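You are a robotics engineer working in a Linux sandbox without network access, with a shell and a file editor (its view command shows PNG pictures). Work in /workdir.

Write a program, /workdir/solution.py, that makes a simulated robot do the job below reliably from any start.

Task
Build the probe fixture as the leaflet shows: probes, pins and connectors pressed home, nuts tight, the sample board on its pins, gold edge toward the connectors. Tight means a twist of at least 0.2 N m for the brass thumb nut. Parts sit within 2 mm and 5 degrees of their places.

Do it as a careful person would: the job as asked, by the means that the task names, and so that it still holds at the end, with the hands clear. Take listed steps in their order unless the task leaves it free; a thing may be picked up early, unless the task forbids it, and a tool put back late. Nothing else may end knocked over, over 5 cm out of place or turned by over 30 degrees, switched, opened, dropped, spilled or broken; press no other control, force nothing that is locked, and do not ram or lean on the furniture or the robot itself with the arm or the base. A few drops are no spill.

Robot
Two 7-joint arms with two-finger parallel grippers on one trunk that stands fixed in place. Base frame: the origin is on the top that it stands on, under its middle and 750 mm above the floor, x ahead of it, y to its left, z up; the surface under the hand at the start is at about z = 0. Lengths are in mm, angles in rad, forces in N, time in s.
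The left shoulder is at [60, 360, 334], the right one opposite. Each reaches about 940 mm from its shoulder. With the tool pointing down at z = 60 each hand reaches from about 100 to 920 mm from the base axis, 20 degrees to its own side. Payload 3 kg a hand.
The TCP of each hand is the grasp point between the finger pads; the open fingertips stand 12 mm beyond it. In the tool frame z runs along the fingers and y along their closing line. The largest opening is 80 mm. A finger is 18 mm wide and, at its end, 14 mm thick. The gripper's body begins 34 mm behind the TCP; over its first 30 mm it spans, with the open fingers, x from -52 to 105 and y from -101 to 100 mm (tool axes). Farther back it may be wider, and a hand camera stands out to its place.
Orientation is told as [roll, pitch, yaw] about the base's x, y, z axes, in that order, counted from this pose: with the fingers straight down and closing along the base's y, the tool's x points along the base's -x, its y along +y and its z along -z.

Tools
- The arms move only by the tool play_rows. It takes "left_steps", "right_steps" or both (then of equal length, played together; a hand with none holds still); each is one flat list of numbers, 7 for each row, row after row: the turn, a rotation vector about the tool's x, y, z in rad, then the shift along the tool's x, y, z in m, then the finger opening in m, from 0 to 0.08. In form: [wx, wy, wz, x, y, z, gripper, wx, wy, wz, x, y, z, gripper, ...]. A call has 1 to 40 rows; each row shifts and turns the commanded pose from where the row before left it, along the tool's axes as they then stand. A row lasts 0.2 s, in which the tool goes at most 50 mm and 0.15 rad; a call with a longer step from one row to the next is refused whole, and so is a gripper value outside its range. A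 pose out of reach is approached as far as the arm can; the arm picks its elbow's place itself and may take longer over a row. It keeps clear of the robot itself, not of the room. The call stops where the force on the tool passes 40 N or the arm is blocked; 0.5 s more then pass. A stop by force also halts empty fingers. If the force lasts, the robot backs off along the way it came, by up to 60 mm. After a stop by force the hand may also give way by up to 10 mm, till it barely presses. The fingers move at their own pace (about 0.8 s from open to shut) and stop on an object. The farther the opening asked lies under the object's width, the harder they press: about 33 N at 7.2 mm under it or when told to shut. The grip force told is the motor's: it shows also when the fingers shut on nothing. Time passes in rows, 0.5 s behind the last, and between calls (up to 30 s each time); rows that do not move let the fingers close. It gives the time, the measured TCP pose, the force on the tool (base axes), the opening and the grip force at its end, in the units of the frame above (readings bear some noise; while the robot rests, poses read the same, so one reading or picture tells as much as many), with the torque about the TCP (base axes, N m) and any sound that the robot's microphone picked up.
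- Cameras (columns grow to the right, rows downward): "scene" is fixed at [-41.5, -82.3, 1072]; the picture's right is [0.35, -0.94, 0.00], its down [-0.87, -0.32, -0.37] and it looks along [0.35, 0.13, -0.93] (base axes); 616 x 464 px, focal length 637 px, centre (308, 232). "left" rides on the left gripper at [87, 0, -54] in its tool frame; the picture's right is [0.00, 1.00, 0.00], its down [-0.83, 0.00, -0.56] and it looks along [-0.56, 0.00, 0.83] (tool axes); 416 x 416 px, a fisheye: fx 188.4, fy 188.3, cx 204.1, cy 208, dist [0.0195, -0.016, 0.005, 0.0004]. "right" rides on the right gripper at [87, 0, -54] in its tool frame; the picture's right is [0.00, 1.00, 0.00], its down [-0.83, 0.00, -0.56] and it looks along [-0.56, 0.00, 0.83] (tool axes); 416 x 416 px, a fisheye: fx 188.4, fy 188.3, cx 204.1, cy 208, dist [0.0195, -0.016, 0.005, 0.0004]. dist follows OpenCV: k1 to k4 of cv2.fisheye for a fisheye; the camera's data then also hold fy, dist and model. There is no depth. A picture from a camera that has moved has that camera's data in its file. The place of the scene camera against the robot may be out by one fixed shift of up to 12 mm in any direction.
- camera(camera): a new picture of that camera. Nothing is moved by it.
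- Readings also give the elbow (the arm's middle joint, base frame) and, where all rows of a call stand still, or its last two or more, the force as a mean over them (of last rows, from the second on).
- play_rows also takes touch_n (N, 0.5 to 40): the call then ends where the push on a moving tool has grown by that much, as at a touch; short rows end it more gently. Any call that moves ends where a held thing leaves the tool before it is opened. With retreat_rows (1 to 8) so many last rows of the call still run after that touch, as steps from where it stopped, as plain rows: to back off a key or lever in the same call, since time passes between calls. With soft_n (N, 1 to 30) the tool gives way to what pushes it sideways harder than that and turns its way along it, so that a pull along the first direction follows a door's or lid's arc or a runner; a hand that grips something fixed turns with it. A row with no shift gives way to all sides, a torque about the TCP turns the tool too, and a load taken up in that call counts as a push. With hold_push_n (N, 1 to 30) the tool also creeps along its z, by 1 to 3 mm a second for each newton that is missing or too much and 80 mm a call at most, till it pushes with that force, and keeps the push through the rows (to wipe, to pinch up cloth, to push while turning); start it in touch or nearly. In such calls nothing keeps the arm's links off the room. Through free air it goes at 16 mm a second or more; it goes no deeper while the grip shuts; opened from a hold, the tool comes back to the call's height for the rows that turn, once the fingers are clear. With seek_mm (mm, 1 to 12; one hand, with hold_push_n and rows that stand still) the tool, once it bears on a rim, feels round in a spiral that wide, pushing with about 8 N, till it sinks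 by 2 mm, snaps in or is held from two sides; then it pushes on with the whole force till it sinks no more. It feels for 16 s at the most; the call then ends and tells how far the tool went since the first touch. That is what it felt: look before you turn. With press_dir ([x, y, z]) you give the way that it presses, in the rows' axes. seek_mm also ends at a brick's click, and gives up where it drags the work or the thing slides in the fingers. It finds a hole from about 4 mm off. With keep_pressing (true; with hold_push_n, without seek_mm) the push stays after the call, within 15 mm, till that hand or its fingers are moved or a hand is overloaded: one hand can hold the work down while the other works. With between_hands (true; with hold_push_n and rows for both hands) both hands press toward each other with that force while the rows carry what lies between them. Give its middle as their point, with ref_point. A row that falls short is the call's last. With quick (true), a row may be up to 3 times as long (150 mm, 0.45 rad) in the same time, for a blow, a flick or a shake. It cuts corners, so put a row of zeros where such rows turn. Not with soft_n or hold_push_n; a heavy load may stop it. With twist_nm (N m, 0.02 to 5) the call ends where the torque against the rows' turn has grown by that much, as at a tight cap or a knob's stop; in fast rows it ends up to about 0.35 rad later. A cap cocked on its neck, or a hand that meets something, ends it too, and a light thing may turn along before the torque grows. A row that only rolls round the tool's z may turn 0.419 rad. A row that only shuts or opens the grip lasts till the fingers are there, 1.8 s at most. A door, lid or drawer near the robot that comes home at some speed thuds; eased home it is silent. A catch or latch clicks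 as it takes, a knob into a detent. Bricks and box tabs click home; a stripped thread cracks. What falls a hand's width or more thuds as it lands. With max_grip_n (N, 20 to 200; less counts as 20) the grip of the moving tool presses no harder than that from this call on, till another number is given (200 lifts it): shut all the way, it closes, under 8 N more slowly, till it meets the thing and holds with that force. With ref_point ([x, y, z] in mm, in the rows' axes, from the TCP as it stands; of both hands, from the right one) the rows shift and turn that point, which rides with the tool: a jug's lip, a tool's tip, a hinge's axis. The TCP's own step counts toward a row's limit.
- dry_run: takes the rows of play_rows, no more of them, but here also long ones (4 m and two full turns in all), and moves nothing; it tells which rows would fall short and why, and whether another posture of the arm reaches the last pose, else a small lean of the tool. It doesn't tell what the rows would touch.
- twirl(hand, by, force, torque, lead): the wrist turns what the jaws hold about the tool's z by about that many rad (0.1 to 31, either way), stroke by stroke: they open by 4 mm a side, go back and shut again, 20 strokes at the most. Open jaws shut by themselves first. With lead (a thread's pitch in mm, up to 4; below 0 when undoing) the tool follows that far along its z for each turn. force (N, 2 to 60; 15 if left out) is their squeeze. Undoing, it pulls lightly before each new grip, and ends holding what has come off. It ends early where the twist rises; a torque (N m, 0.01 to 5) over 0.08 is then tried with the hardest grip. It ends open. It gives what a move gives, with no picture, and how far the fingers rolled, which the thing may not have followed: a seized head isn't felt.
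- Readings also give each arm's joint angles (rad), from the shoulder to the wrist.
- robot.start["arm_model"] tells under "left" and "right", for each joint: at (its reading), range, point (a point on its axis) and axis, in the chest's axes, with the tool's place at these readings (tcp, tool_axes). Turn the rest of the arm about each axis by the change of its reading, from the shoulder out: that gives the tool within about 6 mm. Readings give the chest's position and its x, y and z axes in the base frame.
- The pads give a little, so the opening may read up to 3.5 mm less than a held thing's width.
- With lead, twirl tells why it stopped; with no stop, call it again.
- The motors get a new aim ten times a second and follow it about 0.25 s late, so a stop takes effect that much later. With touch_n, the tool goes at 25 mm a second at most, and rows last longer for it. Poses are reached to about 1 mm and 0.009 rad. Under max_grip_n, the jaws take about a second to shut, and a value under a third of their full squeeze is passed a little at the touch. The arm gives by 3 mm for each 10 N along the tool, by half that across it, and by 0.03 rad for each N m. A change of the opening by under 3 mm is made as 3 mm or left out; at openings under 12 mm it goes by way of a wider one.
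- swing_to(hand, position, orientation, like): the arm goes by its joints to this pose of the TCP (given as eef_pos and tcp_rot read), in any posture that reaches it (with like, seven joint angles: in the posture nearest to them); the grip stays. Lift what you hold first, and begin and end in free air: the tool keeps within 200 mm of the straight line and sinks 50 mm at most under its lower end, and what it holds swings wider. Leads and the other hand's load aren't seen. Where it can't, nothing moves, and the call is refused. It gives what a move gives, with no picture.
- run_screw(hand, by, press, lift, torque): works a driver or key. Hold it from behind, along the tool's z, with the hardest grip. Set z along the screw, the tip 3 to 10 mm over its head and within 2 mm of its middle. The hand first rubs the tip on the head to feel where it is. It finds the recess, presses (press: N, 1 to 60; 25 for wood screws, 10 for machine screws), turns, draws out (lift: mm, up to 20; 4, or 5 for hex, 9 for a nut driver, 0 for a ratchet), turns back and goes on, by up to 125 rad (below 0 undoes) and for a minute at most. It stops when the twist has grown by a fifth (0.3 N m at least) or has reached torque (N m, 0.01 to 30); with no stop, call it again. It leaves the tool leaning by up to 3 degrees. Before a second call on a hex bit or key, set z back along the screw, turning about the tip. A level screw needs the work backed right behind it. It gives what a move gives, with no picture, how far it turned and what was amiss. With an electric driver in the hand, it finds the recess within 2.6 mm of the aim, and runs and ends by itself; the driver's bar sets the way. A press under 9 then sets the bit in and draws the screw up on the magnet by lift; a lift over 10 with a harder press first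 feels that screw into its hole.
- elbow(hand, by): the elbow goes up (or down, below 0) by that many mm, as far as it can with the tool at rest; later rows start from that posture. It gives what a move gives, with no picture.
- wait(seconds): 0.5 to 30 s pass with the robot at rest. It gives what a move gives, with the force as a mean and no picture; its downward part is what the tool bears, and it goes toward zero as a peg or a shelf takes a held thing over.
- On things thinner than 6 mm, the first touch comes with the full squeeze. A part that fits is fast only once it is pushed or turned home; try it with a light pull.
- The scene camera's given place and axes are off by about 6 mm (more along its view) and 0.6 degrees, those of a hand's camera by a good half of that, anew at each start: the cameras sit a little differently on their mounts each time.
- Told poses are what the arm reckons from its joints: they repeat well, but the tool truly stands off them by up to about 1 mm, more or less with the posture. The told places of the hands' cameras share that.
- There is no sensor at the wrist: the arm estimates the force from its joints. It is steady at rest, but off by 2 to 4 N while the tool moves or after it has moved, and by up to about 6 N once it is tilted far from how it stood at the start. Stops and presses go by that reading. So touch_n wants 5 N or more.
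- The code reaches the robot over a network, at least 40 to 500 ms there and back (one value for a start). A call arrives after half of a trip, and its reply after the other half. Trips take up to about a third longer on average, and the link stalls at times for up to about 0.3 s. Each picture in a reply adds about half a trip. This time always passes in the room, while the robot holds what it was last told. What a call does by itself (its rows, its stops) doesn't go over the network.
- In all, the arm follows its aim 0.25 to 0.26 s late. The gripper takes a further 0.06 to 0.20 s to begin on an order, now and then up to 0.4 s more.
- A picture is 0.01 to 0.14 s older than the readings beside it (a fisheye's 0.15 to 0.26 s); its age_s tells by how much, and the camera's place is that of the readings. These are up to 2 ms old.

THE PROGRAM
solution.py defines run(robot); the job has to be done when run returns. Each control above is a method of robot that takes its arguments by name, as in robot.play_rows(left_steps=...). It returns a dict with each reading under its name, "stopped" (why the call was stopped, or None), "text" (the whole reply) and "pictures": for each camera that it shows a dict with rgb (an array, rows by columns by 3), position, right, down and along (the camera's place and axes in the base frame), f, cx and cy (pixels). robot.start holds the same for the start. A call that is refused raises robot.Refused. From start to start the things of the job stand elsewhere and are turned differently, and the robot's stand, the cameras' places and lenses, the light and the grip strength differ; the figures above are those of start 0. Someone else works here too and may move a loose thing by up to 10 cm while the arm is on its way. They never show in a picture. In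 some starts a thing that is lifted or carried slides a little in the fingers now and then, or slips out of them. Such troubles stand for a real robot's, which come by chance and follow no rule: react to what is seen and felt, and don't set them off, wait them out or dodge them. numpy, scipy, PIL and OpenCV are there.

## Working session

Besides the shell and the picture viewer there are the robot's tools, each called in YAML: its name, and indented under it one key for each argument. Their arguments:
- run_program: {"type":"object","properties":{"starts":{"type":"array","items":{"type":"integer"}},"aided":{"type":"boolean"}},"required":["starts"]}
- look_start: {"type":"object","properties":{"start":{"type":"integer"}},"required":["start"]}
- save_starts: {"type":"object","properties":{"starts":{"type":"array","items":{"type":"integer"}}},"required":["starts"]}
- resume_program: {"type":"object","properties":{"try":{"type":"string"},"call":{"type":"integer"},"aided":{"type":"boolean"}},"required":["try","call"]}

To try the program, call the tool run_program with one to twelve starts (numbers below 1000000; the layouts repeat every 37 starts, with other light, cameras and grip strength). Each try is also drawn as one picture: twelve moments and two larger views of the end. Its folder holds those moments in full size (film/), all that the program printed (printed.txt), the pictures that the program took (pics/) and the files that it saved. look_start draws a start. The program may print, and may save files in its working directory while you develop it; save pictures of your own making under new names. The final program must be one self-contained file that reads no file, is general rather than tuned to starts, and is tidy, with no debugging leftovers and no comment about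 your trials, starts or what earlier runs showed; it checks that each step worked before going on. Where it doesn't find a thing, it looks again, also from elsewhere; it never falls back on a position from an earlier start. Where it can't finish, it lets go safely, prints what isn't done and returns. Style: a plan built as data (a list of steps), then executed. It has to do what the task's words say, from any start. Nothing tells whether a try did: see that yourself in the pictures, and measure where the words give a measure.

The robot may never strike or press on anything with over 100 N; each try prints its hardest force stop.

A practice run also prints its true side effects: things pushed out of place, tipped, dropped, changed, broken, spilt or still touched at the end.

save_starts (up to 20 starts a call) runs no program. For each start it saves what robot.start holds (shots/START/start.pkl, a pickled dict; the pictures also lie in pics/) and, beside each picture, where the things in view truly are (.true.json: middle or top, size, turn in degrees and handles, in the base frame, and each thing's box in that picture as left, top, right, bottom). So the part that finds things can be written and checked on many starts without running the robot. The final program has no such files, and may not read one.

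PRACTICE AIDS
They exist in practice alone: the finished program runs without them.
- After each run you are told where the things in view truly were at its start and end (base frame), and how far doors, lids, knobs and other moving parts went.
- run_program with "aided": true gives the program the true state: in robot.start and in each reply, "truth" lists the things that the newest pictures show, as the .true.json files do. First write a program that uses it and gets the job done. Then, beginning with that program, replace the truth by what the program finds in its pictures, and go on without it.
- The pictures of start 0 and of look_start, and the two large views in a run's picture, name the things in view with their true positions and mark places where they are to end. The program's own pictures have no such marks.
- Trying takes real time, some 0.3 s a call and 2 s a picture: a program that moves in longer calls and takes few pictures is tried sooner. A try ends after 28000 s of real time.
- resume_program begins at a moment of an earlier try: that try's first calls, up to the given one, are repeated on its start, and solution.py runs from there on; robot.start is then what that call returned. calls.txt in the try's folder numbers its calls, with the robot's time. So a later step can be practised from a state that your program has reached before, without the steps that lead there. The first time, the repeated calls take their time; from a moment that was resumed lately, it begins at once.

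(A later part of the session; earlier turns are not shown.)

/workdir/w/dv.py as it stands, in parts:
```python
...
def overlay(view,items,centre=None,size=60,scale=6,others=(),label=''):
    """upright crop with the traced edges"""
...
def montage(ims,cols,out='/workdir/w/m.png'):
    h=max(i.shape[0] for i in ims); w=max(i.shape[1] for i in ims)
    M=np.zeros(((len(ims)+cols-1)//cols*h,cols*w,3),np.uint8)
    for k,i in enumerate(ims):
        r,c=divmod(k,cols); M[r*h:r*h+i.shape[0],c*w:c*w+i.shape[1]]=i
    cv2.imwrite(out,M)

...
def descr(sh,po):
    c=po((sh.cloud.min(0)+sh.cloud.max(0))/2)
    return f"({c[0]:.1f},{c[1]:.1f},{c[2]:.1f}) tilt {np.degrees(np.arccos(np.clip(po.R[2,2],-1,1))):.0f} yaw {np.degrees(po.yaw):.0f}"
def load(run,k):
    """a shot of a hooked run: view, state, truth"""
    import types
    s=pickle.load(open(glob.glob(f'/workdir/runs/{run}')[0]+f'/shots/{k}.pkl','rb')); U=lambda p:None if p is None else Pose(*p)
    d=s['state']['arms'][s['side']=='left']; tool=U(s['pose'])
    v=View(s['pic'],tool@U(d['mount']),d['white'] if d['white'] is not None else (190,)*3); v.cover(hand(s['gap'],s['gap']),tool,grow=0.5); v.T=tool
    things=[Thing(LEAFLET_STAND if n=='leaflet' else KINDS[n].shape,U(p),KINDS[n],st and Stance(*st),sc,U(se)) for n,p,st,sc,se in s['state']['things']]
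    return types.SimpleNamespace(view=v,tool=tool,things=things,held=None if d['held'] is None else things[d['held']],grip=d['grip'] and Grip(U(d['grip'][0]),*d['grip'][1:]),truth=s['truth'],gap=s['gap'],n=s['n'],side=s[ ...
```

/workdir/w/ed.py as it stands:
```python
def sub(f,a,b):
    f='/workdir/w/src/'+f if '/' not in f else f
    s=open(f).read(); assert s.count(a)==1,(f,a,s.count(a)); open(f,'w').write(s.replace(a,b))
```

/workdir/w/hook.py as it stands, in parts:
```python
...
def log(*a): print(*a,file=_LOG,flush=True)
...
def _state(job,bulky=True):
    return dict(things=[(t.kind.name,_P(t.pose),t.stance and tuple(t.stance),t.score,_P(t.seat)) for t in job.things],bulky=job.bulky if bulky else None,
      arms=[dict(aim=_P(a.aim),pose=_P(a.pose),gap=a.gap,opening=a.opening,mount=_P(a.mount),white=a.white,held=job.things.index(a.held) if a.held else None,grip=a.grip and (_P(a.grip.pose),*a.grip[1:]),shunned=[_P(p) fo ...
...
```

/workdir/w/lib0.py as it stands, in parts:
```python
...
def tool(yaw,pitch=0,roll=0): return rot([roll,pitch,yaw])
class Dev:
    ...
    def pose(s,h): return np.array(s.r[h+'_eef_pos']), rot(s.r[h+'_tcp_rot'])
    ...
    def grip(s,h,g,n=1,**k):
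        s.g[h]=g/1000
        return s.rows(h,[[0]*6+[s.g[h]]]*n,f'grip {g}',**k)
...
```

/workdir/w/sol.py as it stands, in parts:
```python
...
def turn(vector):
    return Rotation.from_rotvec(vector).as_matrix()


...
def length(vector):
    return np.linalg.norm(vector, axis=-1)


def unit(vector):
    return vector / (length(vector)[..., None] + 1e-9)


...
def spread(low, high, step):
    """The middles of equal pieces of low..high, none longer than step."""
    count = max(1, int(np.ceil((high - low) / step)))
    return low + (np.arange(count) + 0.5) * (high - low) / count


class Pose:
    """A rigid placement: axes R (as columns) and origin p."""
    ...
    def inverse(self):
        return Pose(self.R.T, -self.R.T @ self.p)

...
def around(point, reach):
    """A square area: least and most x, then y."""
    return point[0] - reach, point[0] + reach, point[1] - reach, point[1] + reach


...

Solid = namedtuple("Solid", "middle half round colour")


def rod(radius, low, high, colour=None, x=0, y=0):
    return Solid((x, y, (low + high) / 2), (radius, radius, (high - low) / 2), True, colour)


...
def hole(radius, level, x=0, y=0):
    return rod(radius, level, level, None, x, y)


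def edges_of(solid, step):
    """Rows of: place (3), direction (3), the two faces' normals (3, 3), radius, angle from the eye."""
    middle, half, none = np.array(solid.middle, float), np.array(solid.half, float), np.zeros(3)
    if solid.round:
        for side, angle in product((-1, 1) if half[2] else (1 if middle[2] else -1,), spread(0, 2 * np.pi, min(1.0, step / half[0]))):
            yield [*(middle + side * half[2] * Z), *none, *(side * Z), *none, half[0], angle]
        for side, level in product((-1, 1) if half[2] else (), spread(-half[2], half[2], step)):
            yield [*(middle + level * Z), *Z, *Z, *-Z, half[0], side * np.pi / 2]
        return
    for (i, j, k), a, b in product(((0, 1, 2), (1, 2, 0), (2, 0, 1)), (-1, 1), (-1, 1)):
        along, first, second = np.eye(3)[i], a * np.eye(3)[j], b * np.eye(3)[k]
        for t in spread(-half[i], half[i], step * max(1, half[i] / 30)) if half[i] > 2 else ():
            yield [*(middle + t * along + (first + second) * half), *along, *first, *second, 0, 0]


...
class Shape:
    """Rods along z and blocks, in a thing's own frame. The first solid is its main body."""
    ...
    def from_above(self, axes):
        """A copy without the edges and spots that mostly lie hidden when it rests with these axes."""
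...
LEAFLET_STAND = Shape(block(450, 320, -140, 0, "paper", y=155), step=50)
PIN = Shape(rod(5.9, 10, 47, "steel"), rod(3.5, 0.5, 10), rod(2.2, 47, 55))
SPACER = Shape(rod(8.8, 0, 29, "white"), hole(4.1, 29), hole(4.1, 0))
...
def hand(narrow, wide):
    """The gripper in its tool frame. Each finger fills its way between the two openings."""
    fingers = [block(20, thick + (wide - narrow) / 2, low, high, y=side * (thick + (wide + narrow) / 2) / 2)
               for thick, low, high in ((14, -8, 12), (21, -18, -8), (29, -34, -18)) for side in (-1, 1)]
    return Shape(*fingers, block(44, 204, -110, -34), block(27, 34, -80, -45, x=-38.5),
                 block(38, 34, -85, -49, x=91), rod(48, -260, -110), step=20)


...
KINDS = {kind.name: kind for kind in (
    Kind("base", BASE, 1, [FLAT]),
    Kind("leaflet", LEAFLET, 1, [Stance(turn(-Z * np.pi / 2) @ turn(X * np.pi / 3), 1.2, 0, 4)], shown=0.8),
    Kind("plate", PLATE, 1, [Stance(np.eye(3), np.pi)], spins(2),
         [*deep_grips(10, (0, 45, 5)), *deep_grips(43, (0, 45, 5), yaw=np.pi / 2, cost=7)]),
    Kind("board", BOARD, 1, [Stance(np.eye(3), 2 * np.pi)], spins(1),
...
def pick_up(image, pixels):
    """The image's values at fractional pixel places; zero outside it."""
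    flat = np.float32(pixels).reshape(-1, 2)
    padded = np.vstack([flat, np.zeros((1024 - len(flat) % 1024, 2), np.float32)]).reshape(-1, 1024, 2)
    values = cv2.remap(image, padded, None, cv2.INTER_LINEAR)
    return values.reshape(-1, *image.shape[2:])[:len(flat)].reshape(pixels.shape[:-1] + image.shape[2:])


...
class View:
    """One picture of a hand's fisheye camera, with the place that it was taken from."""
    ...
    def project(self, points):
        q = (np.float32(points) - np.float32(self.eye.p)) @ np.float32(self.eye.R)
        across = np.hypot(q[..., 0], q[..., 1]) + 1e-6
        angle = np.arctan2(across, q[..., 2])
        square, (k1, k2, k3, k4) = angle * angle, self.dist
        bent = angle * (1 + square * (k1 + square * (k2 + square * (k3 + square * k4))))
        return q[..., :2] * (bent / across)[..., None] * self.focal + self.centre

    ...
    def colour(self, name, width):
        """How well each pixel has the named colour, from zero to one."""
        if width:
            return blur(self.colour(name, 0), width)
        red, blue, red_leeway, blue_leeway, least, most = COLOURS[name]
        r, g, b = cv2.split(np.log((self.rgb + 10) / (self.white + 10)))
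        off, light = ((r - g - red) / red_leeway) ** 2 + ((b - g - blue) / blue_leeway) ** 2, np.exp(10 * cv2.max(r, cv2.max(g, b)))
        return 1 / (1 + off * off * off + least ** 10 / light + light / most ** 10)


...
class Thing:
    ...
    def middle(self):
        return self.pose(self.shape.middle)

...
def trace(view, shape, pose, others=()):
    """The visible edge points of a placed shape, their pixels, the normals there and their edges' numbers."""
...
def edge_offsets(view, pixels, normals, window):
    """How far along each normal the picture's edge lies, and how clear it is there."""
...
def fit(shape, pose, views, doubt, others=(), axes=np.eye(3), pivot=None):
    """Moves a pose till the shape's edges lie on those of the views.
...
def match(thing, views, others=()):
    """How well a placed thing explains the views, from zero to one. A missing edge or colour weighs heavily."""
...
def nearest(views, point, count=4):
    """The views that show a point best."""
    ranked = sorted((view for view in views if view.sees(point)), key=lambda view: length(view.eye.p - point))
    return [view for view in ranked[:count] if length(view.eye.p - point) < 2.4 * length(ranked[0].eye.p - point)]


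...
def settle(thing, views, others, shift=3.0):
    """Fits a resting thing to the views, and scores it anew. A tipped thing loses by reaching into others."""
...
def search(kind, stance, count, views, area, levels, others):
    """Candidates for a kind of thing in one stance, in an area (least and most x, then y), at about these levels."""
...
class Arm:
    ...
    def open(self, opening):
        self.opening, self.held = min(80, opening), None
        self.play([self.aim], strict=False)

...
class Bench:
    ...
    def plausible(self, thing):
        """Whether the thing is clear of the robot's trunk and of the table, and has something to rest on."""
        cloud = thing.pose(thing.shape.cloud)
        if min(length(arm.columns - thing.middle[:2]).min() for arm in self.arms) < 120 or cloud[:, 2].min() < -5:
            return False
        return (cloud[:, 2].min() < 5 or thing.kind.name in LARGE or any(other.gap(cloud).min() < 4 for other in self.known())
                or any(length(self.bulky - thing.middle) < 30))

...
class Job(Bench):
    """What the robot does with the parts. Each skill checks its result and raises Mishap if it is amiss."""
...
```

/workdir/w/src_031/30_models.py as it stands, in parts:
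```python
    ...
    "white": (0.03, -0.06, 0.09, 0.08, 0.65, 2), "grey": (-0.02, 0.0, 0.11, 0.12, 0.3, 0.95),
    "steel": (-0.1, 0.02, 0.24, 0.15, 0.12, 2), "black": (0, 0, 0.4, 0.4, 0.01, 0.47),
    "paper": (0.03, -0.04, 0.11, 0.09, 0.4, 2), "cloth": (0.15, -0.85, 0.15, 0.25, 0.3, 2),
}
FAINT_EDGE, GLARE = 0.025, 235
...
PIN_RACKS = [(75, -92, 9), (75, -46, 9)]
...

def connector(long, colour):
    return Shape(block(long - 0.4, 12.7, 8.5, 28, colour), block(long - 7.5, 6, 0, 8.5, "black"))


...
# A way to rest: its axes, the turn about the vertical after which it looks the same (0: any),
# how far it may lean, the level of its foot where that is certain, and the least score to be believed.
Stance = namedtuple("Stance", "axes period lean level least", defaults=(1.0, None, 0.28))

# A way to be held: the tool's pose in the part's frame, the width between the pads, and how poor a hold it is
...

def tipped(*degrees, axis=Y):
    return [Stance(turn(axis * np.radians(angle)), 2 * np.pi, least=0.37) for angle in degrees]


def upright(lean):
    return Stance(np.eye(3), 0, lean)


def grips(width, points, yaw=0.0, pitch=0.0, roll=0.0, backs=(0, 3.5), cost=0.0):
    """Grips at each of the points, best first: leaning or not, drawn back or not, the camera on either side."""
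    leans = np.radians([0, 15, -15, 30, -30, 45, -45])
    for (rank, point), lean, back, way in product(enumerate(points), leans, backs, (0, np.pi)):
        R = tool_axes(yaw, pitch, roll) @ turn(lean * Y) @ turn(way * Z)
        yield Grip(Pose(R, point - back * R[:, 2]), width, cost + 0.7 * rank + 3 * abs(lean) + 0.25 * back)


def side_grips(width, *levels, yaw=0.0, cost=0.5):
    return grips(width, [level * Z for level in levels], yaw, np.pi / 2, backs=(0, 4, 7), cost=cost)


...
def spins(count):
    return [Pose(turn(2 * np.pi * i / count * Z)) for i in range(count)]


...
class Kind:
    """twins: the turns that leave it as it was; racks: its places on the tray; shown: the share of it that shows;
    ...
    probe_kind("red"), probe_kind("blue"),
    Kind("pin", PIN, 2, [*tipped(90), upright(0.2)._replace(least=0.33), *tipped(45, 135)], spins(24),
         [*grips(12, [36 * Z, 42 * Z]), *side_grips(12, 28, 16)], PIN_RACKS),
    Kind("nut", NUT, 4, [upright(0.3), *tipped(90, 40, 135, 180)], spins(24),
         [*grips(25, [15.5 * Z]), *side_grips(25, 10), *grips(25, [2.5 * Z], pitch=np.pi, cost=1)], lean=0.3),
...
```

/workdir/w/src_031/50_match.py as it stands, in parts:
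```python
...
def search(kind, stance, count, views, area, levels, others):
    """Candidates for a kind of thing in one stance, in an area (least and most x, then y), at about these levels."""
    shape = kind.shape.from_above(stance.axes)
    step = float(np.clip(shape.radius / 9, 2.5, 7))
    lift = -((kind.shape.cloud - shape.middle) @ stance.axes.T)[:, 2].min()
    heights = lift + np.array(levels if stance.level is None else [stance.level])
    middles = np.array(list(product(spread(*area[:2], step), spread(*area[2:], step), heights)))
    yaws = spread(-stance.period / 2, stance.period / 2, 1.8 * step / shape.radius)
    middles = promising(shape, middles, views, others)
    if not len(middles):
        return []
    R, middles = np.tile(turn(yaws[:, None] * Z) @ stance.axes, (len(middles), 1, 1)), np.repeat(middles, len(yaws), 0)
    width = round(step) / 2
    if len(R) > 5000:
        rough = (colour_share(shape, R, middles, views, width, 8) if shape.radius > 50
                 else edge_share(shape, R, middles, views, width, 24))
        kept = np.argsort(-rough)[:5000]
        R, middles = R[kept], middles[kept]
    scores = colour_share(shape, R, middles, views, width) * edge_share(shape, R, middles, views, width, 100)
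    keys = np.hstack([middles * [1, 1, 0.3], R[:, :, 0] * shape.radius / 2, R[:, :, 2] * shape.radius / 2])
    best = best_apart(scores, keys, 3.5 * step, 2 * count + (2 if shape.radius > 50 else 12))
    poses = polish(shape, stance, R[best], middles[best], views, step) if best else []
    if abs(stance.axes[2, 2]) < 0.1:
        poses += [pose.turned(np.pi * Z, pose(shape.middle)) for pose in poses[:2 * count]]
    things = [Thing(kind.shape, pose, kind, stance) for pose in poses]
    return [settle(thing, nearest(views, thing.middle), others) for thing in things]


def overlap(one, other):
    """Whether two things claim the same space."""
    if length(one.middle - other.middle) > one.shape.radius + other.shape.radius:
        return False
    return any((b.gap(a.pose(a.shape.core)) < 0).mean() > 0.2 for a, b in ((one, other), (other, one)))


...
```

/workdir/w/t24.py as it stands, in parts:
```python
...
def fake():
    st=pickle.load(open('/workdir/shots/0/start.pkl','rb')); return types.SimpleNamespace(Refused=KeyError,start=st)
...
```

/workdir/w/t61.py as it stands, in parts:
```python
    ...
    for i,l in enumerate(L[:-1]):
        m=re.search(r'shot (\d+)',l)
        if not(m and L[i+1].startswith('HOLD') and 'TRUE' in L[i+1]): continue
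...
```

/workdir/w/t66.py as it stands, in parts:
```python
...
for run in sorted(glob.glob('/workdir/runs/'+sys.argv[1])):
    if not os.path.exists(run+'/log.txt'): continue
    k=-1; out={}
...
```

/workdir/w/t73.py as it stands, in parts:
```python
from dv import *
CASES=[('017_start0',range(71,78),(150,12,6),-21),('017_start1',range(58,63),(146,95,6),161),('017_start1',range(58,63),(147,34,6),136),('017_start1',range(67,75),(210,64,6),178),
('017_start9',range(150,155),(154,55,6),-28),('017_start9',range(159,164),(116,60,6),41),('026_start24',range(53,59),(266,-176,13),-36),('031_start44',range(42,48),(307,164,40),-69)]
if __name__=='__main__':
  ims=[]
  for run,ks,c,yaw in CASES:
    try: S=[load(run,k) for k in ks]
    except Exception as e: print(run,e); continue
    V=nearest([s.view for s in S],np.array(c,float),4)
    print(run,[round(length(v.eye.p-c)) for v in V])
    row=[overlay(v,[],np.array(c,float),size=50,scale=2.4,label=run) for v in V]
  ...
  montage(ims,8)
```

```bash
cd /workdir/w; cat > t75.py <<'E'
from t24 import *
from t73 import CASES
import sol
np.set_printoptions(precision=2,suppress=True,linewidth=200)
SH=eval(sys.argv[1]) if len(sys.argv)>1 else PIN
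kind=KINDS['pin']; ims=[]
for g in range(SH.groups[-1]+1):
    e=SH.edges[SH.groups==g]; print(g,len(e),'z',e[:,2].min(),e[:,2].max(),'r',e[0,12],end=' | ')
print()
for run,ks,c,yaw in CASES:
    S=[load(run,k) for k in ks]; views=nearest([s.view for s in S],np.array(c,float))
    known=[t for t in S[0].things if t.score>0 and not (t.kind.name=='pin' and t.pose.R[2,2]<.9)]
    best=[]
    for w in (90,-90):
        out=[]
        for dx in (-2,0,2):
            R=turn(np.radians(yaw+w)*Z)@turn(Y*np.pi/2)
            out.append(settle(Thing(SH,Pose(R,np.array(c)-R@[0,0,29+dx]),kind,kind.stances[0]),views,known))
        best.append(max(out,key=lambda t:t.score))
    t=max(best,key=lambda t:t.score)
    edges=np.zeros((2,SH.groups[-1]+1))
    for view in views:
        _,pixels,normals,groups=trace(view,SH,t.pose,known); o,cl=edge_offsets(view,pixels,normals,1.0)
        np.add.at(edges[0],groups,cl*np.exp(-.7*o**2)); np.add.at(edges[1],groups,1)
    print(run,['%.2f'%b.score for b in best],'edge %.2f'%(np.sqrt(edges[0]*edges[1]).sum()/edges[1].sum())**2,edges[0]/(edges[1]+1e-9),edges[1].astype(int),(t.pose((0,0,29))-c))
    ims+=[overlay(v,[(SH,t.pose)],t.middle,size=42,scale=4.5,others=known) for v in views[:2]]
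montage(ims,4)
E
python3 t75.py
```

```text
0 13 z 10.0 10.0 r 5.9 | 1 13 z 47.0 47.0 r 5.9 | 2 13 z 11.423077 45.576923 r 5.9 | 3 13 z 11.423077 45.576923 r 5.9 | 4 8 z 0.5 0.5 r 3.5 | 5 8 z 10.0 10.0 r 3.5 | 6 4 z 1.6875 8.8125 r 3.5 | 7 4 z 1.6875 8.8125 r 3.5 | 8 7 z 47.0 47.0 r 2.2 | 9 7 z 55.0 55.0 r 2.2 | 10 3 z 48.333332 53.666668 r 2.2 | 11 3 z 48.333332 53.666668 r 2.2 | 
017_start0 ['0.32', '0.29'] edge 0.33 [0.19 0.19 0.41 0.61 0.25 0.17 0.5  0.4  0.07 0.07 0.53 0.34] [26 34 52 52 20  6 14 14 10 18 12 12] [-0.15 -1.01 -0.2 ]
017_start1 ['0.27', '0.30'] edge 0.30 [0.19 0.17 0.49 0.41 0.3  0.11 0.45 0.3  0.09 0.11 0.42 0.28] [30 28 52 52 24 16 15 15  4 17 11 11] [-0.09  0.03 -0.08]
017_start1 ['0.31', '0.32'] edge 0.32 [0.31 0.13 0.49 0.44 0.13 0.19 0.34 0.16 0.03 0.3  0.68 0.46] [28 30 52 52 20 14 15 15  6 17 10 10] [1.4  0.61 0.32]
017_start1 ['0.28', '0.26'] edge 0.28 [0.11 0.19 0.57 0.38 0.21 0.02 0.69 0.36 0.2  0.11 0.34 0.31] [33 30 44 52 24 12 15 15  4 19 11 11] [0.18 0.14 0.38]
017_start9 ['0.34', '0.32'] edge 0.33 [0.23 0.21 0.47 0.56 0.28 0.   0.33 0.36 0.23 0.09 0.61 0.52] [33 36 52 52 20  8 14 14  8 22 11 11] [-0.61 -0.9  -0.18]
017_start9 ['0.32', '0.29'] edge 0.32 [0.14 0.21 0.4  0.42 0.29 0.14 0.48 0.56 0.   0.24 0.37 0.48] [30 24 52 52 24 22 16 16  0 16 10 10] [ 0.34 -0.35  0.18]
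026_start24 ['0.29', '0.31'] edge 0.31 [0.28 0.17 0.66 0.24 0.03 0.27 0.29 0.29 0.12 0.4  0.53 0.57] [30 30 52 52 22 12 13 15  6 19 10 10] [-1.56 -1.75  0.49]
031_start44 ['0.28', '0.27'] edge 0.33 [0.23 0.34 0.55 0.45 0.19 0.16 0.22 0.07 0.46 0.21 0.45 0.32] [23 27 50 45 24  7 14 12  4 16 10  8] [0.85 0.12 0.45]
```

View /workdir/w/m.png

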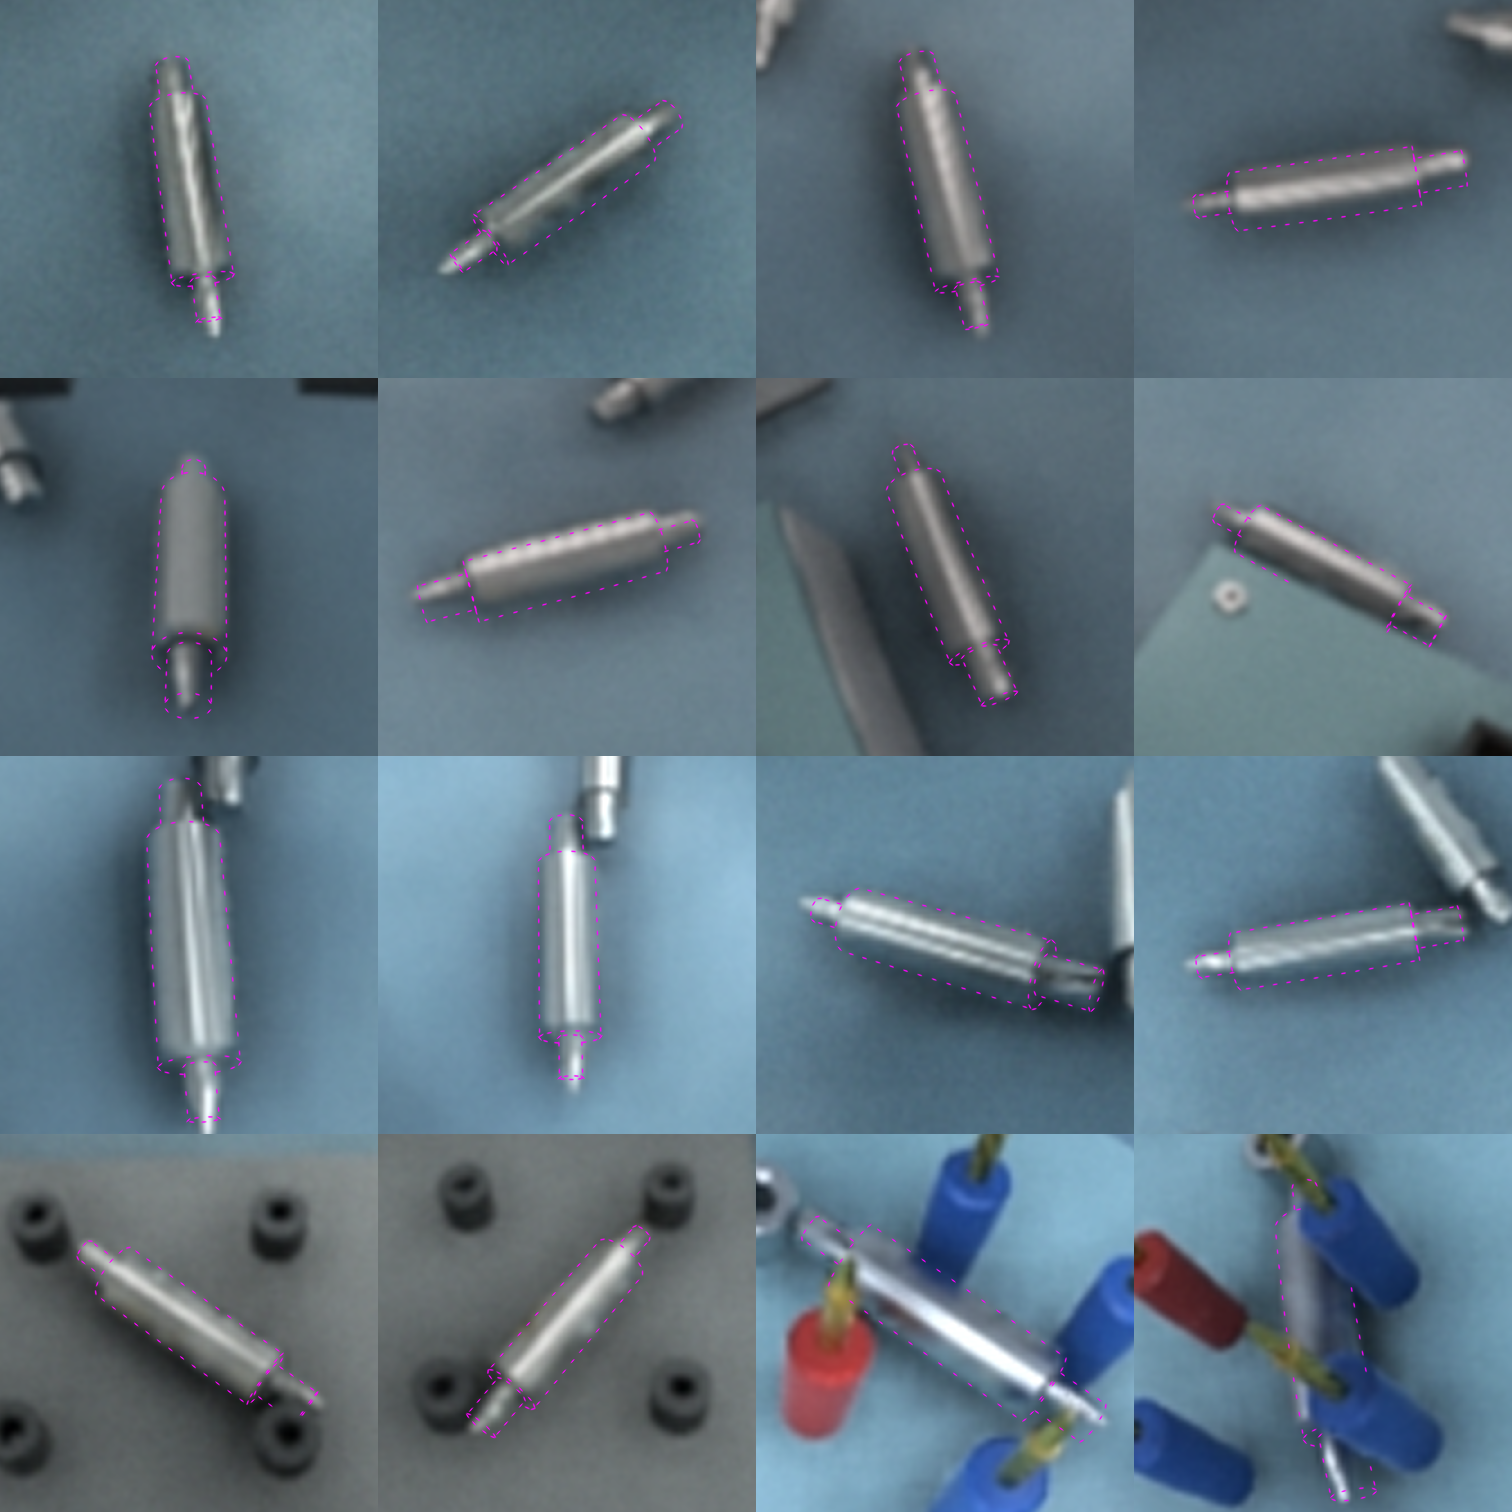

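```bash
cd /workdir/w; cat > t76.py <<'E'
from t24 import *
from t73 import CASES
np.set_printoptions(precision=2,suppress=True,linewidth=200)
kind=KINDS['pin']; ims=[]
for run,ks,c,yaw in CASES:
    S=[load(run,k) for k in ks]; views=nearest([s.view for s in S],np.array(c,float))
    known=[t for t in S[0].things if t.score>0 and not (t.kind.name=='pin' and t.pose.R[2,2]<.9)]
    out=[]
    for w in (90,-90):
        for dx in (-2,0,2):
            R=turn(np.radians(yaw+w)*Z)@turn(Y*np.pi/2)
            out.append(settle(Thing(PIN,Pose(R,np.array(c)-R@[0,0,29+dx]),kind,kind.stances[0]),views,known))
    t=max(out,key=lambda t:t.score); ax=t.pose.R[:,2]; mid=t.middle
    way=int(np.sign(ax@turn(np.radians(yaw)*Z)@Y)); ax=ax*way
    row=[]
    for v in views:
        side=unit(np.cross(ax,mid-v.eye.p))
        P=mid+np.arange(-36,36,.33)[None,:,None]*ax+np.arange(-11,11,.33)[:,None,None]*side
        row.append(pick_up(v.rgb,v.project(P)))
    row+= [row[0]*0]*(4-len(row))
    ims+=[cv2.resize(np.uint8(r[:,:,::-1]),None,fx=2,fy=2) for r in row]
montage(ims,4)
E
python3 t76.py
```

```text
(no output)
```

View /workdir/w/m.png

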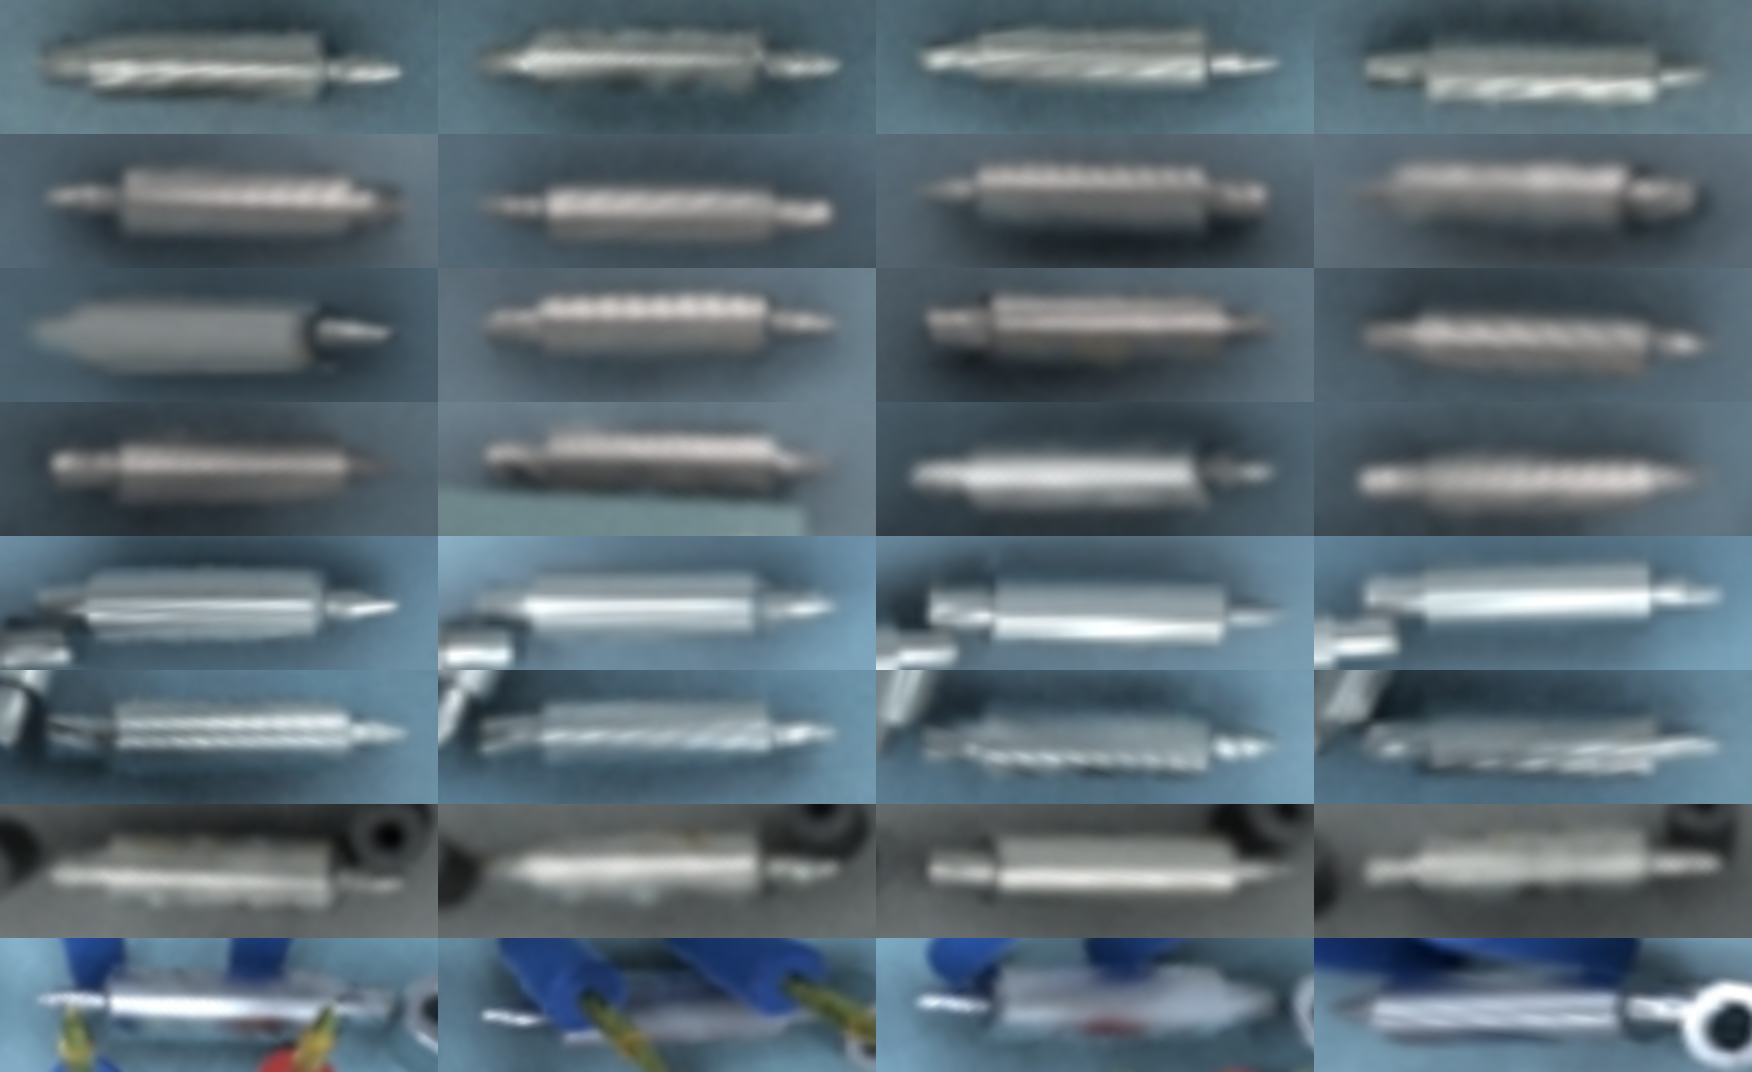

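```bash
cd /workdir/w; cat > t77.py <<'E'
from t24 import *
from t73 import CASES
import itertools
np.set_printoptions(precision=2,suppress=True,linewidth=200)
kind=KINDS['pin']
DIR=[1,-1,1,1,1,1,1,-1]
D=[]
for (run,ks,c,yaw),d in zip(CASES,DIR):
    S=[load(run,k) for k in ks]; views=nearest([s.view for s in S],np.array(c,float),5)
    D.append((views,[t for t in S[0].things if t.score>0 and not (t.kind.name=='pin' and t.pose.R[2,2]<.9)],c,yaw,d))
def norim(sh,zs):
    keep=~((sh.edges[:,5]==0)&np.array([(round(float(e[2]),1),round(float(e[12]),1)) in zs for e in sh.edges]))
    sh.edges=sh.edges[keep]; sh.groups=sh.groups[keep]; return sh
V={'old':PIN,
'a':Shape(rod(5.8,10,47,"steel"),rod(3.1,.5,10),rod(1.9,47,57)),
'b':Shape(rod(5.8,10,47,"steel"),rod(3.1,.5,10),rod(2.0,47,54),rod(1.2,54,58)),
'c':Shape(rod(5.8,10,47,"steel"),rod(3.2,.5,10),rod(1.7,47,57.5),step=2),
'd':Shape(rod(5.8,10,47,"steel"),rod(2.8,.5,10),rod(1.5,47,57.5),step=2),
'e':norim(Shape(rod(5.8,10,47,"steel"),rod(3.1,.5,10),rod(1.8,47,57)),[(10,3.1),(47,1.8),(57,1.8)]),
'f':norim(Shape(rod(5.8,10,47,"steel"),rod(3.1,.5,10),rod(2,47,54),rod(1.2,54,58)),[(10,3.1),(47,2),(54,2),(54,1.2)]),
}
for name in sys.argv[1:]:
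    SH=V[name]; res=[]; sc=[]
    for views,known,c,yaw,d in D:
        r=[]
        for vs in itertools.combinations(views,len(views)-1):
            best=[]
            for w in (d,-d):
                R=turn(np.radians(yaw+90*w)*Z)@turn(Y*np.pi/2)
                best.append(settle(Thing(SH,Pose(R,np.array(c)-R@[0,0,28.7]),kind,kind.stances[0]),vs,known).score)
            r.append(best[0]-best[1]); sc.append(best[0])
        res.append(r)
    a=np.concatenate(res)
    print(name,'right %.2f'%(a>0).mean(),'score %.3f'%np.mean(sc),np.array([np.mean(r)*100 for r in res]).round(1),flush=True)
E
export OMP_NUM_THREADS=1; python3 t77.py old a b c > o1.txt & python3 t77.py d e f > o2.txt; wait; cat o1.txt o2.txt
```

```text
old right 0.82 score 0.303 [ 3.4  2.2  0.5 -0.2  4.2  3.1  0.9  0.6]
a right 0.77 score 0.321 [ 1.8  1.6 -0.4 -1.   5.   1.6  2.4  1.1]
b right 0.77 score 0.298 [1.  2.4 0.5 0.1 5.5 3.6 3.2 0.3]
c right 0.79 score 0.328 [ 3.7  3.  -0.3 -1.4  5.   3.   4.7  2.5]
d right 0.77 score 0.334 [ 2.7  3.3 -1.  -1.3  4.1  2.7  3.   3. ]
e right 0.95 score 0.359 [4.  3.3 1.8 0.5 7.1 2.5 5.8 3.9]
f right 0.87 score 0.342 [3.8 3.9 0.3 0.  6.7 5.4 4.9 3.8]
```

```bash
cd /workdir/w; cp sol.py sol_old.py; cat > e.py <<'E'
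from ed import sub
sub('20_shape.py','''Solid = namedtuple("Solid", "middle half round colour")


def rod(radius, low, high, colour=None, x=0, y=0):
    return Solid((x, y, (low + high) / 2), (radius, radius, (high - low) / 2), True, colour)
''','''# rims: the ends of a rod, lower and upper, that show an edge.
Solid = namedtuple("Solid", "middle half round colour rims", defaults=[()])


def rod(radius, low, high, colour=None, x=0, y=0, rims=(-1, 1)):
    return Solid((x, y, (low + high) / 2), (radius, radius, (high - low) / 2), True, colour, rims)
''')
sub('20_shape.py','''    return rod(radius, level, level, None, x, y)''','''    return rod(radius, level, level, None, x, y, rims=[1 if level else -1])''')
sub('20_shape.py','''product((-1, 1) if half[2] else (1 if middle[2] else -1,), spread(''','''product(solid.rims, spread(''')
sub('30_models.py','''PIN = Shape(rod(5.9, 10, 47, "steel"), rod(3.5, 0.5, 10), rod(2.2, 47, 55))''','''PIN = Shape(rod(5.8, 10, 47, "steel"), rod(3.1, 0.5, 10, rims=[-1]), rod(1.8, 47, 57, rims=[]))''')
sub('40_view.py','''        return 1 / (1 + off * off * off + least ** 10 / light + light / most ** 10)
''','''        shown = 1 / (1 + off * off * off + least ** 10 / light + light / most ** 10)
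        return shown * self.gleam() if name == "steel" else shown

    def gleam(self):
        """How far each pixel, or one close by, outshines its wider surroundings, from zero to one."""
        red = self.rgb[..., 0]
        rise = np.log((red + 10) / (np.float32(cv2.medianBlur(np.uint8(red), 51)) + 10))
        return np.tanh((cv2.dilate(np.maximum(rise, 0), np.ones((5, 5))) / 0.2) ** 2)
''')
E
python3 e.py; python3 build.py; cat > t78.py <<'E'
from dv import *
import re,sol_old
import sol
np.set_printoptions(precision=2,suppress=True,linewidth=220)
gl=View.gleam
res={}
for d in sorted(glob.glob('/workdir/runs/031_*')+glob.glob('/workdir/runs/027_*')):
    run=d.split('/')[-1]; k=None; last=None
    for l in open(d+'/log.txt'):
        m=re.search(r'shot (\d+)',l)
        if m: k=int(m[1]); continue
        m=re.match(r'\s*(grasp|as_seen): pin|(HOLD)',l)
        if not m or k==last: continue
        s=load(run,k); what=m[1] or m[2]
        if what=='HOLD':
            if not s.held or s.held.kind.name!='pin': continue
            t=s.held; t.pose=s.tool@s.grip.pose.inverse(); oth=[Thing(hand(s.grip.width+1,s.grip.width+1),s.tool)]
        else:
            t=min((t for t in s.things if t.kind.name=='pin'),key=lambda t:length(t.middle-s.tool.p)); oth=[u for u in s.things if u is not t and u.score>0]
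        last=k; row=[]
        for sh,g in ((sol_old.PIN,0),(PIN,0),(PIN,1)):
            View.gleam=gl if g else lambda self:1; View.colour.cache_clear(); v=s.view.bare if what=='HOLD' else s.view
            po=fit(sh,t.pose,[v],[0,0,0,.2,.3,1.3],oth,s.tool.R,s.tool.p) if what=='HOLD' else fit(sh,t.pose,[v],[.01,.01,.1,3,3,.5],oth)
            row.append([match(replace(t,shape=sh,pose=po),[v],oth),*(s.tool.R.T@(po.p-t.pose.p))])
        res.setdefault(what,[]).append(row)
for what,r in res.items():
    r=np.array(r); print(what,len(r))
    for i in range(3): print('  ',np.percentile(r[:,i,0],[0,10,50,90]),'shift vs old mean',(r[:,i,1:]-r[:,0,1:]).mean(0),'sd',(r[:,i,1:]-r[:,0,1:]).std(0),'own',r[:,i,1:].mean(0),r[:,i,1:].std(0))
E
python3 t78.py
```

```text
grasp 31
   [0.32 0.35 0.46 0.54] shift vs old mean [0. 0. 0.] sd [0. 0. 0.] own [ 0.08 -0.21  0.08] [0.57 0.46 0.07]
   [0.38 0.45 0.53 0.6 ] shift vs old mean [ 0.07  0.04 -0.03] sd [0.32 0.11 0.04] own [ 0.15 -0.17  0.05] [0.66 0.46 0.07]
   [0.03 0.05 0.1  0.15] shift vs old mean [ 0.07  0.04 -0.03] sd [0.32 0.11 0.04] own [ 0.15 -0.17  0.05] [0.66 0.46 0.07]
HOLD 61
   [0.25 0.33 0.37 0.45] shift vs old mean [0. 0. 0.] sd [0. 0. 0.] own [-0.01  0.    0.12] [0.02 0.06 0.38]
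   [0.33 0.38 0.44 0.51] shift vs old mean [0.01 0.   0.05] sd [0.01 0.06 0.17] own [-0.01  0.    0.18] [0.01 0.07 0.38]
   [0.06 0.17 0.23 0.31] shift vs old mean [0.01 0.   0.05] sd [0.01 0.06 0.17] own [-0.01  0.    0.18] [0.01 0.07 0.38]
as_seen 30
   [0.29 0.29 0.46 0.55] shift vs old mean [0. 0. 0.] sd [0. 0. 0.] own [-0.14 -0.06  0.04] [0.44 0.3  0.09]
   [0.27 0.35 0.51 0.59] shift vs old mean [ 0.23  0.01 -0.02] sd [0.39 0.07 0.05] own [ 0.09 -0.05  0.01] [0.59 0.29 0.07]
   [0.01 0.04 0.07 0.1 ] shift vs old mean [ 0.23  0.01 -0.02] sd [0.39 0.07 0.05] own [ 0.09 -0.05  0.01] [0.59 0.29 0.07]
```

```bash
cd /workdir/w; cat > e.py <<'E'
from ed import sub
sub('40_view.py','''        return shown * self.gleam() if name == "steel" else shown
''','''        return shown * self.gleam() if name == "gleam" else shown
''')
sub('30_models.py','''    "steel": (-0.1, 0.02, 0.24, 0.15, 0.12, 2), "black": (0, 0, 0.4, 0.4, 0.01, 0.47),
    "paper": (0.03, -0.04, 0.11, 0.09, 0.4, 2), "cloth": (0.15, -0.85, 0.15, 0.25, 0.3, 2),
''','''    "steel": (-0.1, 0.02, 0.24, 0.15, 0.12, 2), "gleam": (-0.05, 0, 0.24, 0.15, 0.25, 3),
    "black": (0, 0, 0.4, 0.4, 0.01, 0.47), "paper": (0.03, -0.04, 0.11, 0.09, 0.4, 2),
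    "cloth": (0.15, -0.85, 0.15, 0.25, 0.3, 2),
''')
sub('30_models.py','''PIN = Shape(rod(5.8, 10, 47, "steel"), rod(3.1, 0.5, 10, rims=[-1]), rod(1.8, 47, 57, rims=[]))
''','')
sub('30_models.py','''def connector(long, colour):''','''def pin(colour):
    return Shape(rod(5.8, 10, 47, colour), rod(3.1, 0.5, 10, rims=[-1]), rod(1.8, 47, 57, rims=[]))


def connector(long, colour):''')
sub('30_models.py','''# how far it may lean, the level of its foot where that is certain, and the least score to be believed.
Stance = namedtuple("Stance", "axes period lean level least", defaults=(1.0, None, 0.28))
''','''# how far it may lean, the level of its foot where that is certain, the least score to be believed,
# and its shape where it then looks different.
Stance = namedtuple("Stance", "axes period lean level least shape", defaults=(1.0, None, 0.28, None))
''')
sub('30_models.py','''def tipped(*degrees, axis=Y):
    return [Stance(turn(axis * np.radians(angle)), 2 * np.pi, least=0.37) for angle in degrees]


def upright(lean):
    return Stance(np.eye(3), 0, lean)
''','''def tipped(*degrees, axis=Y, least=0.37, shape=None):
    return [Stance(turn(axis * np.radians(angle)), 2 * np.pi, least=least, shape=shape) for angle in degrees]


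def upright(lean, least=0.28):
    return Stance(np.eye(3), 0, lean, least=least)
''')
sub('30_models.py','''    Kind("pin", PIN, 2, [*tipped(90), upright(0.2)._replace(least=0.33), *tipped(45, 135)], spins(24),
         [*grips(12, [36 * Z, 42 * Z]), *side_grips(12, 28, 16)], PIN_RACKS),
''','''    Kind("pin", pin("steel"), 2,
         [*tipped(90, least=0.22, shape=pin("gleam")), upright(0.2, 0.36), *tipped(50, 130, least=0.27, shape=pin("gleam"))],
         spins(24), [*grips(12, [36 * Z, 42 * Z]), *side_grips(12, 28, 16)], PIN_RACKS),
''')
sub('50_match.py','''    shape = kind.shape.from_above(stance.axes)
''','''    whole = stance.shape or kind.shape
    shape = whole.from_above(stance.axes)
''')
sub('50_match.py','''((kind.shape.cloud - shape.middle)''','''((whole.cloud - shape.middle)''')
sub('50_match.py','''[Thing(kind.shape, pose, kind, stance) for pose in poses]''','''[Thing(whole, pose, kind, stance) for pose in poses]''')
E
python3 e.py; python3 build.py; sed -i 's/^def load(run,k):/PIN=KINDS["pin"].shape\ndef load(run,k):/' dv.py; sed -i 's/t.stance and tuple(t.stance)/t.stance and tuple(t.stance)[:5]/' hook.py; cat > t74.py <<'E'
from t24 import *
from t73 import CASES
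kind=KINDS['pin']; DIR=[1,-1,1,1,1,1,1,-1]
for i in map(int,sys.argv[1:]):
    run,ks,c,yaw=CASES[i]
    S=[load(run,k) for k in ks]; views=[s.view for s in S]
    job=Job(fake()); job.things=[t for t in S[0].things if t.score>0 and not (t.kind.name=='pin' and t.pose.R[2,2]<.9)]
    TR=[np.array(u['centre']) for s in S for u in s.truth if 'pin' in u['name']]
    t0=time.process_time(); cand=[]
    for st in kind.stances:
        cand+=[t for t in search(kind,st,1,views,np.clip(around(c,170),70*np.array([1,1,-9,-9]),540),(4,37),job.known()) if job.plausible(t) and not any(overlap(t,o) for o in job.known())]
    cand.sort(key=lambda t:-t.score)
    good=[t for t in cand if length(t.pose((0,0,29))-c)<5 and abs(t.pose.R[2,2])<.2]; bad=[t for t in cand if min(length(t.pose((0,0,29))-q) for q in TR)>20]; near=[t for t in cand if 5<length(t.pose((0,0,29))-c)<20]
    way=lambda t:int(np.sign(t.pose.R[:,2]@turn(np.radians(yaw)*Z)@Y))*DIR[i]
    print(run,'%.0fs'%(time.process_time()-t0),'true',[(w,'%.2f'%max([t.score for t in good if way(t)==w],default=0)) for w in (1,-1)],'near',['%.2f'%t.score for t in near[:1]],'false',[f'{t.score:.2f} '+descr(t.shape,t.pose) for t in bad[:3]],flush=True)
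E
export OMP_NUM_THREADS=1; python3 t74.py 0 1 2 3 > o1.txt & python3 t74.py 4 5 6 7 > o2.txt; wait; cat o1.txt o2.txt
```

```text
017_start0 9s true [(1, '0.37'), (-1, '0.33')] near ['0.24'] false ['0.22 (220.2,-95.2,35.3) tilt 2 yaw -0', '0.22 (234.6,-50.5,32.9) tilt 2 yaw 1', '0.22 (219.2,-131.8,35.2) tilt 3 yaw 2']
017_start1 6s true [(1, '0.32'), (-1, '0.24')] near [] false ['0.34 (291.9,71.5,60.9) tilt 2 yaw 0', '0.33 (216.5,197.9,39.4) tilt 104 yaw -75', '0.26 (284.1,80.2,69.4) tilt 1 yaw -0']
017_start1 7s true [(1, '0.30'), (-1, '0.30')] near ['0.24'] false ['0.34 (218.0,199.7,39.0) tilt 70 yaw -112', '0.33 (217.5,200.9,38.7) tilt 103 yaw -109', '0.33 (291.7,71.4,60.8) tilt 0 yaw -0']
017_start1 9s true [(1, '0.30'), (-1, '0.26')] near ['0.26'] false ['0.72 (373.8,-19.8,60.9) tilt 2 yaw -0', '0.27 (330.6,233.0,67.9) tilt 3 yaw 0', '0.25 (374.5,69.1,62.6) tilt 3 yaw -5']
017_start9 8s true [(1, '0.40'), (-1, '0.33')] near ['0.28'] false ['0.27 (237.1,-57.6,27.7) tilt 2 yaw 1', '0.26 (165.9,72.8,31.0) tilt 2 yaw 1', '0.23 (321.7,23.8,58.7) tilt 118 yaw 165']
017_start9 8s true [(1, '0.38'), (-1, '0.31')] near ['0.27'] false ['0.29 (232.1,137.0,64.8) tilt 4 yaw -1', '0.25 (221.6,195.4,31.3) tilt 3 yaw -1', '0.24 (219.2,-40.4,26.1) tilt 2 yaw 5']
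026_start24 9s true [(1, '0.38'), (-1, '0.33')] near ['0.11'] false ['0.28 (428.8,-218.1,34.7) tilt 3 yaw -4', '0.23 (270.7,-15.6,71.6) tilt 6 yaw -1', '0.22 (426.5,-142.6,48.7) tilt 79 yaw 74']
031_start44 9s true [(1, '0.32'), (-1, '0.00')] near ['0.17'] false ['0.28 (220.1,110.7,64.7) tilt 2 yaw 4', '0.19 (244.8,164.1,56.5) tilt 1 yaw -1', '0.18 (469.8,4.2,33.8) tilt 2 yaw 3']
```

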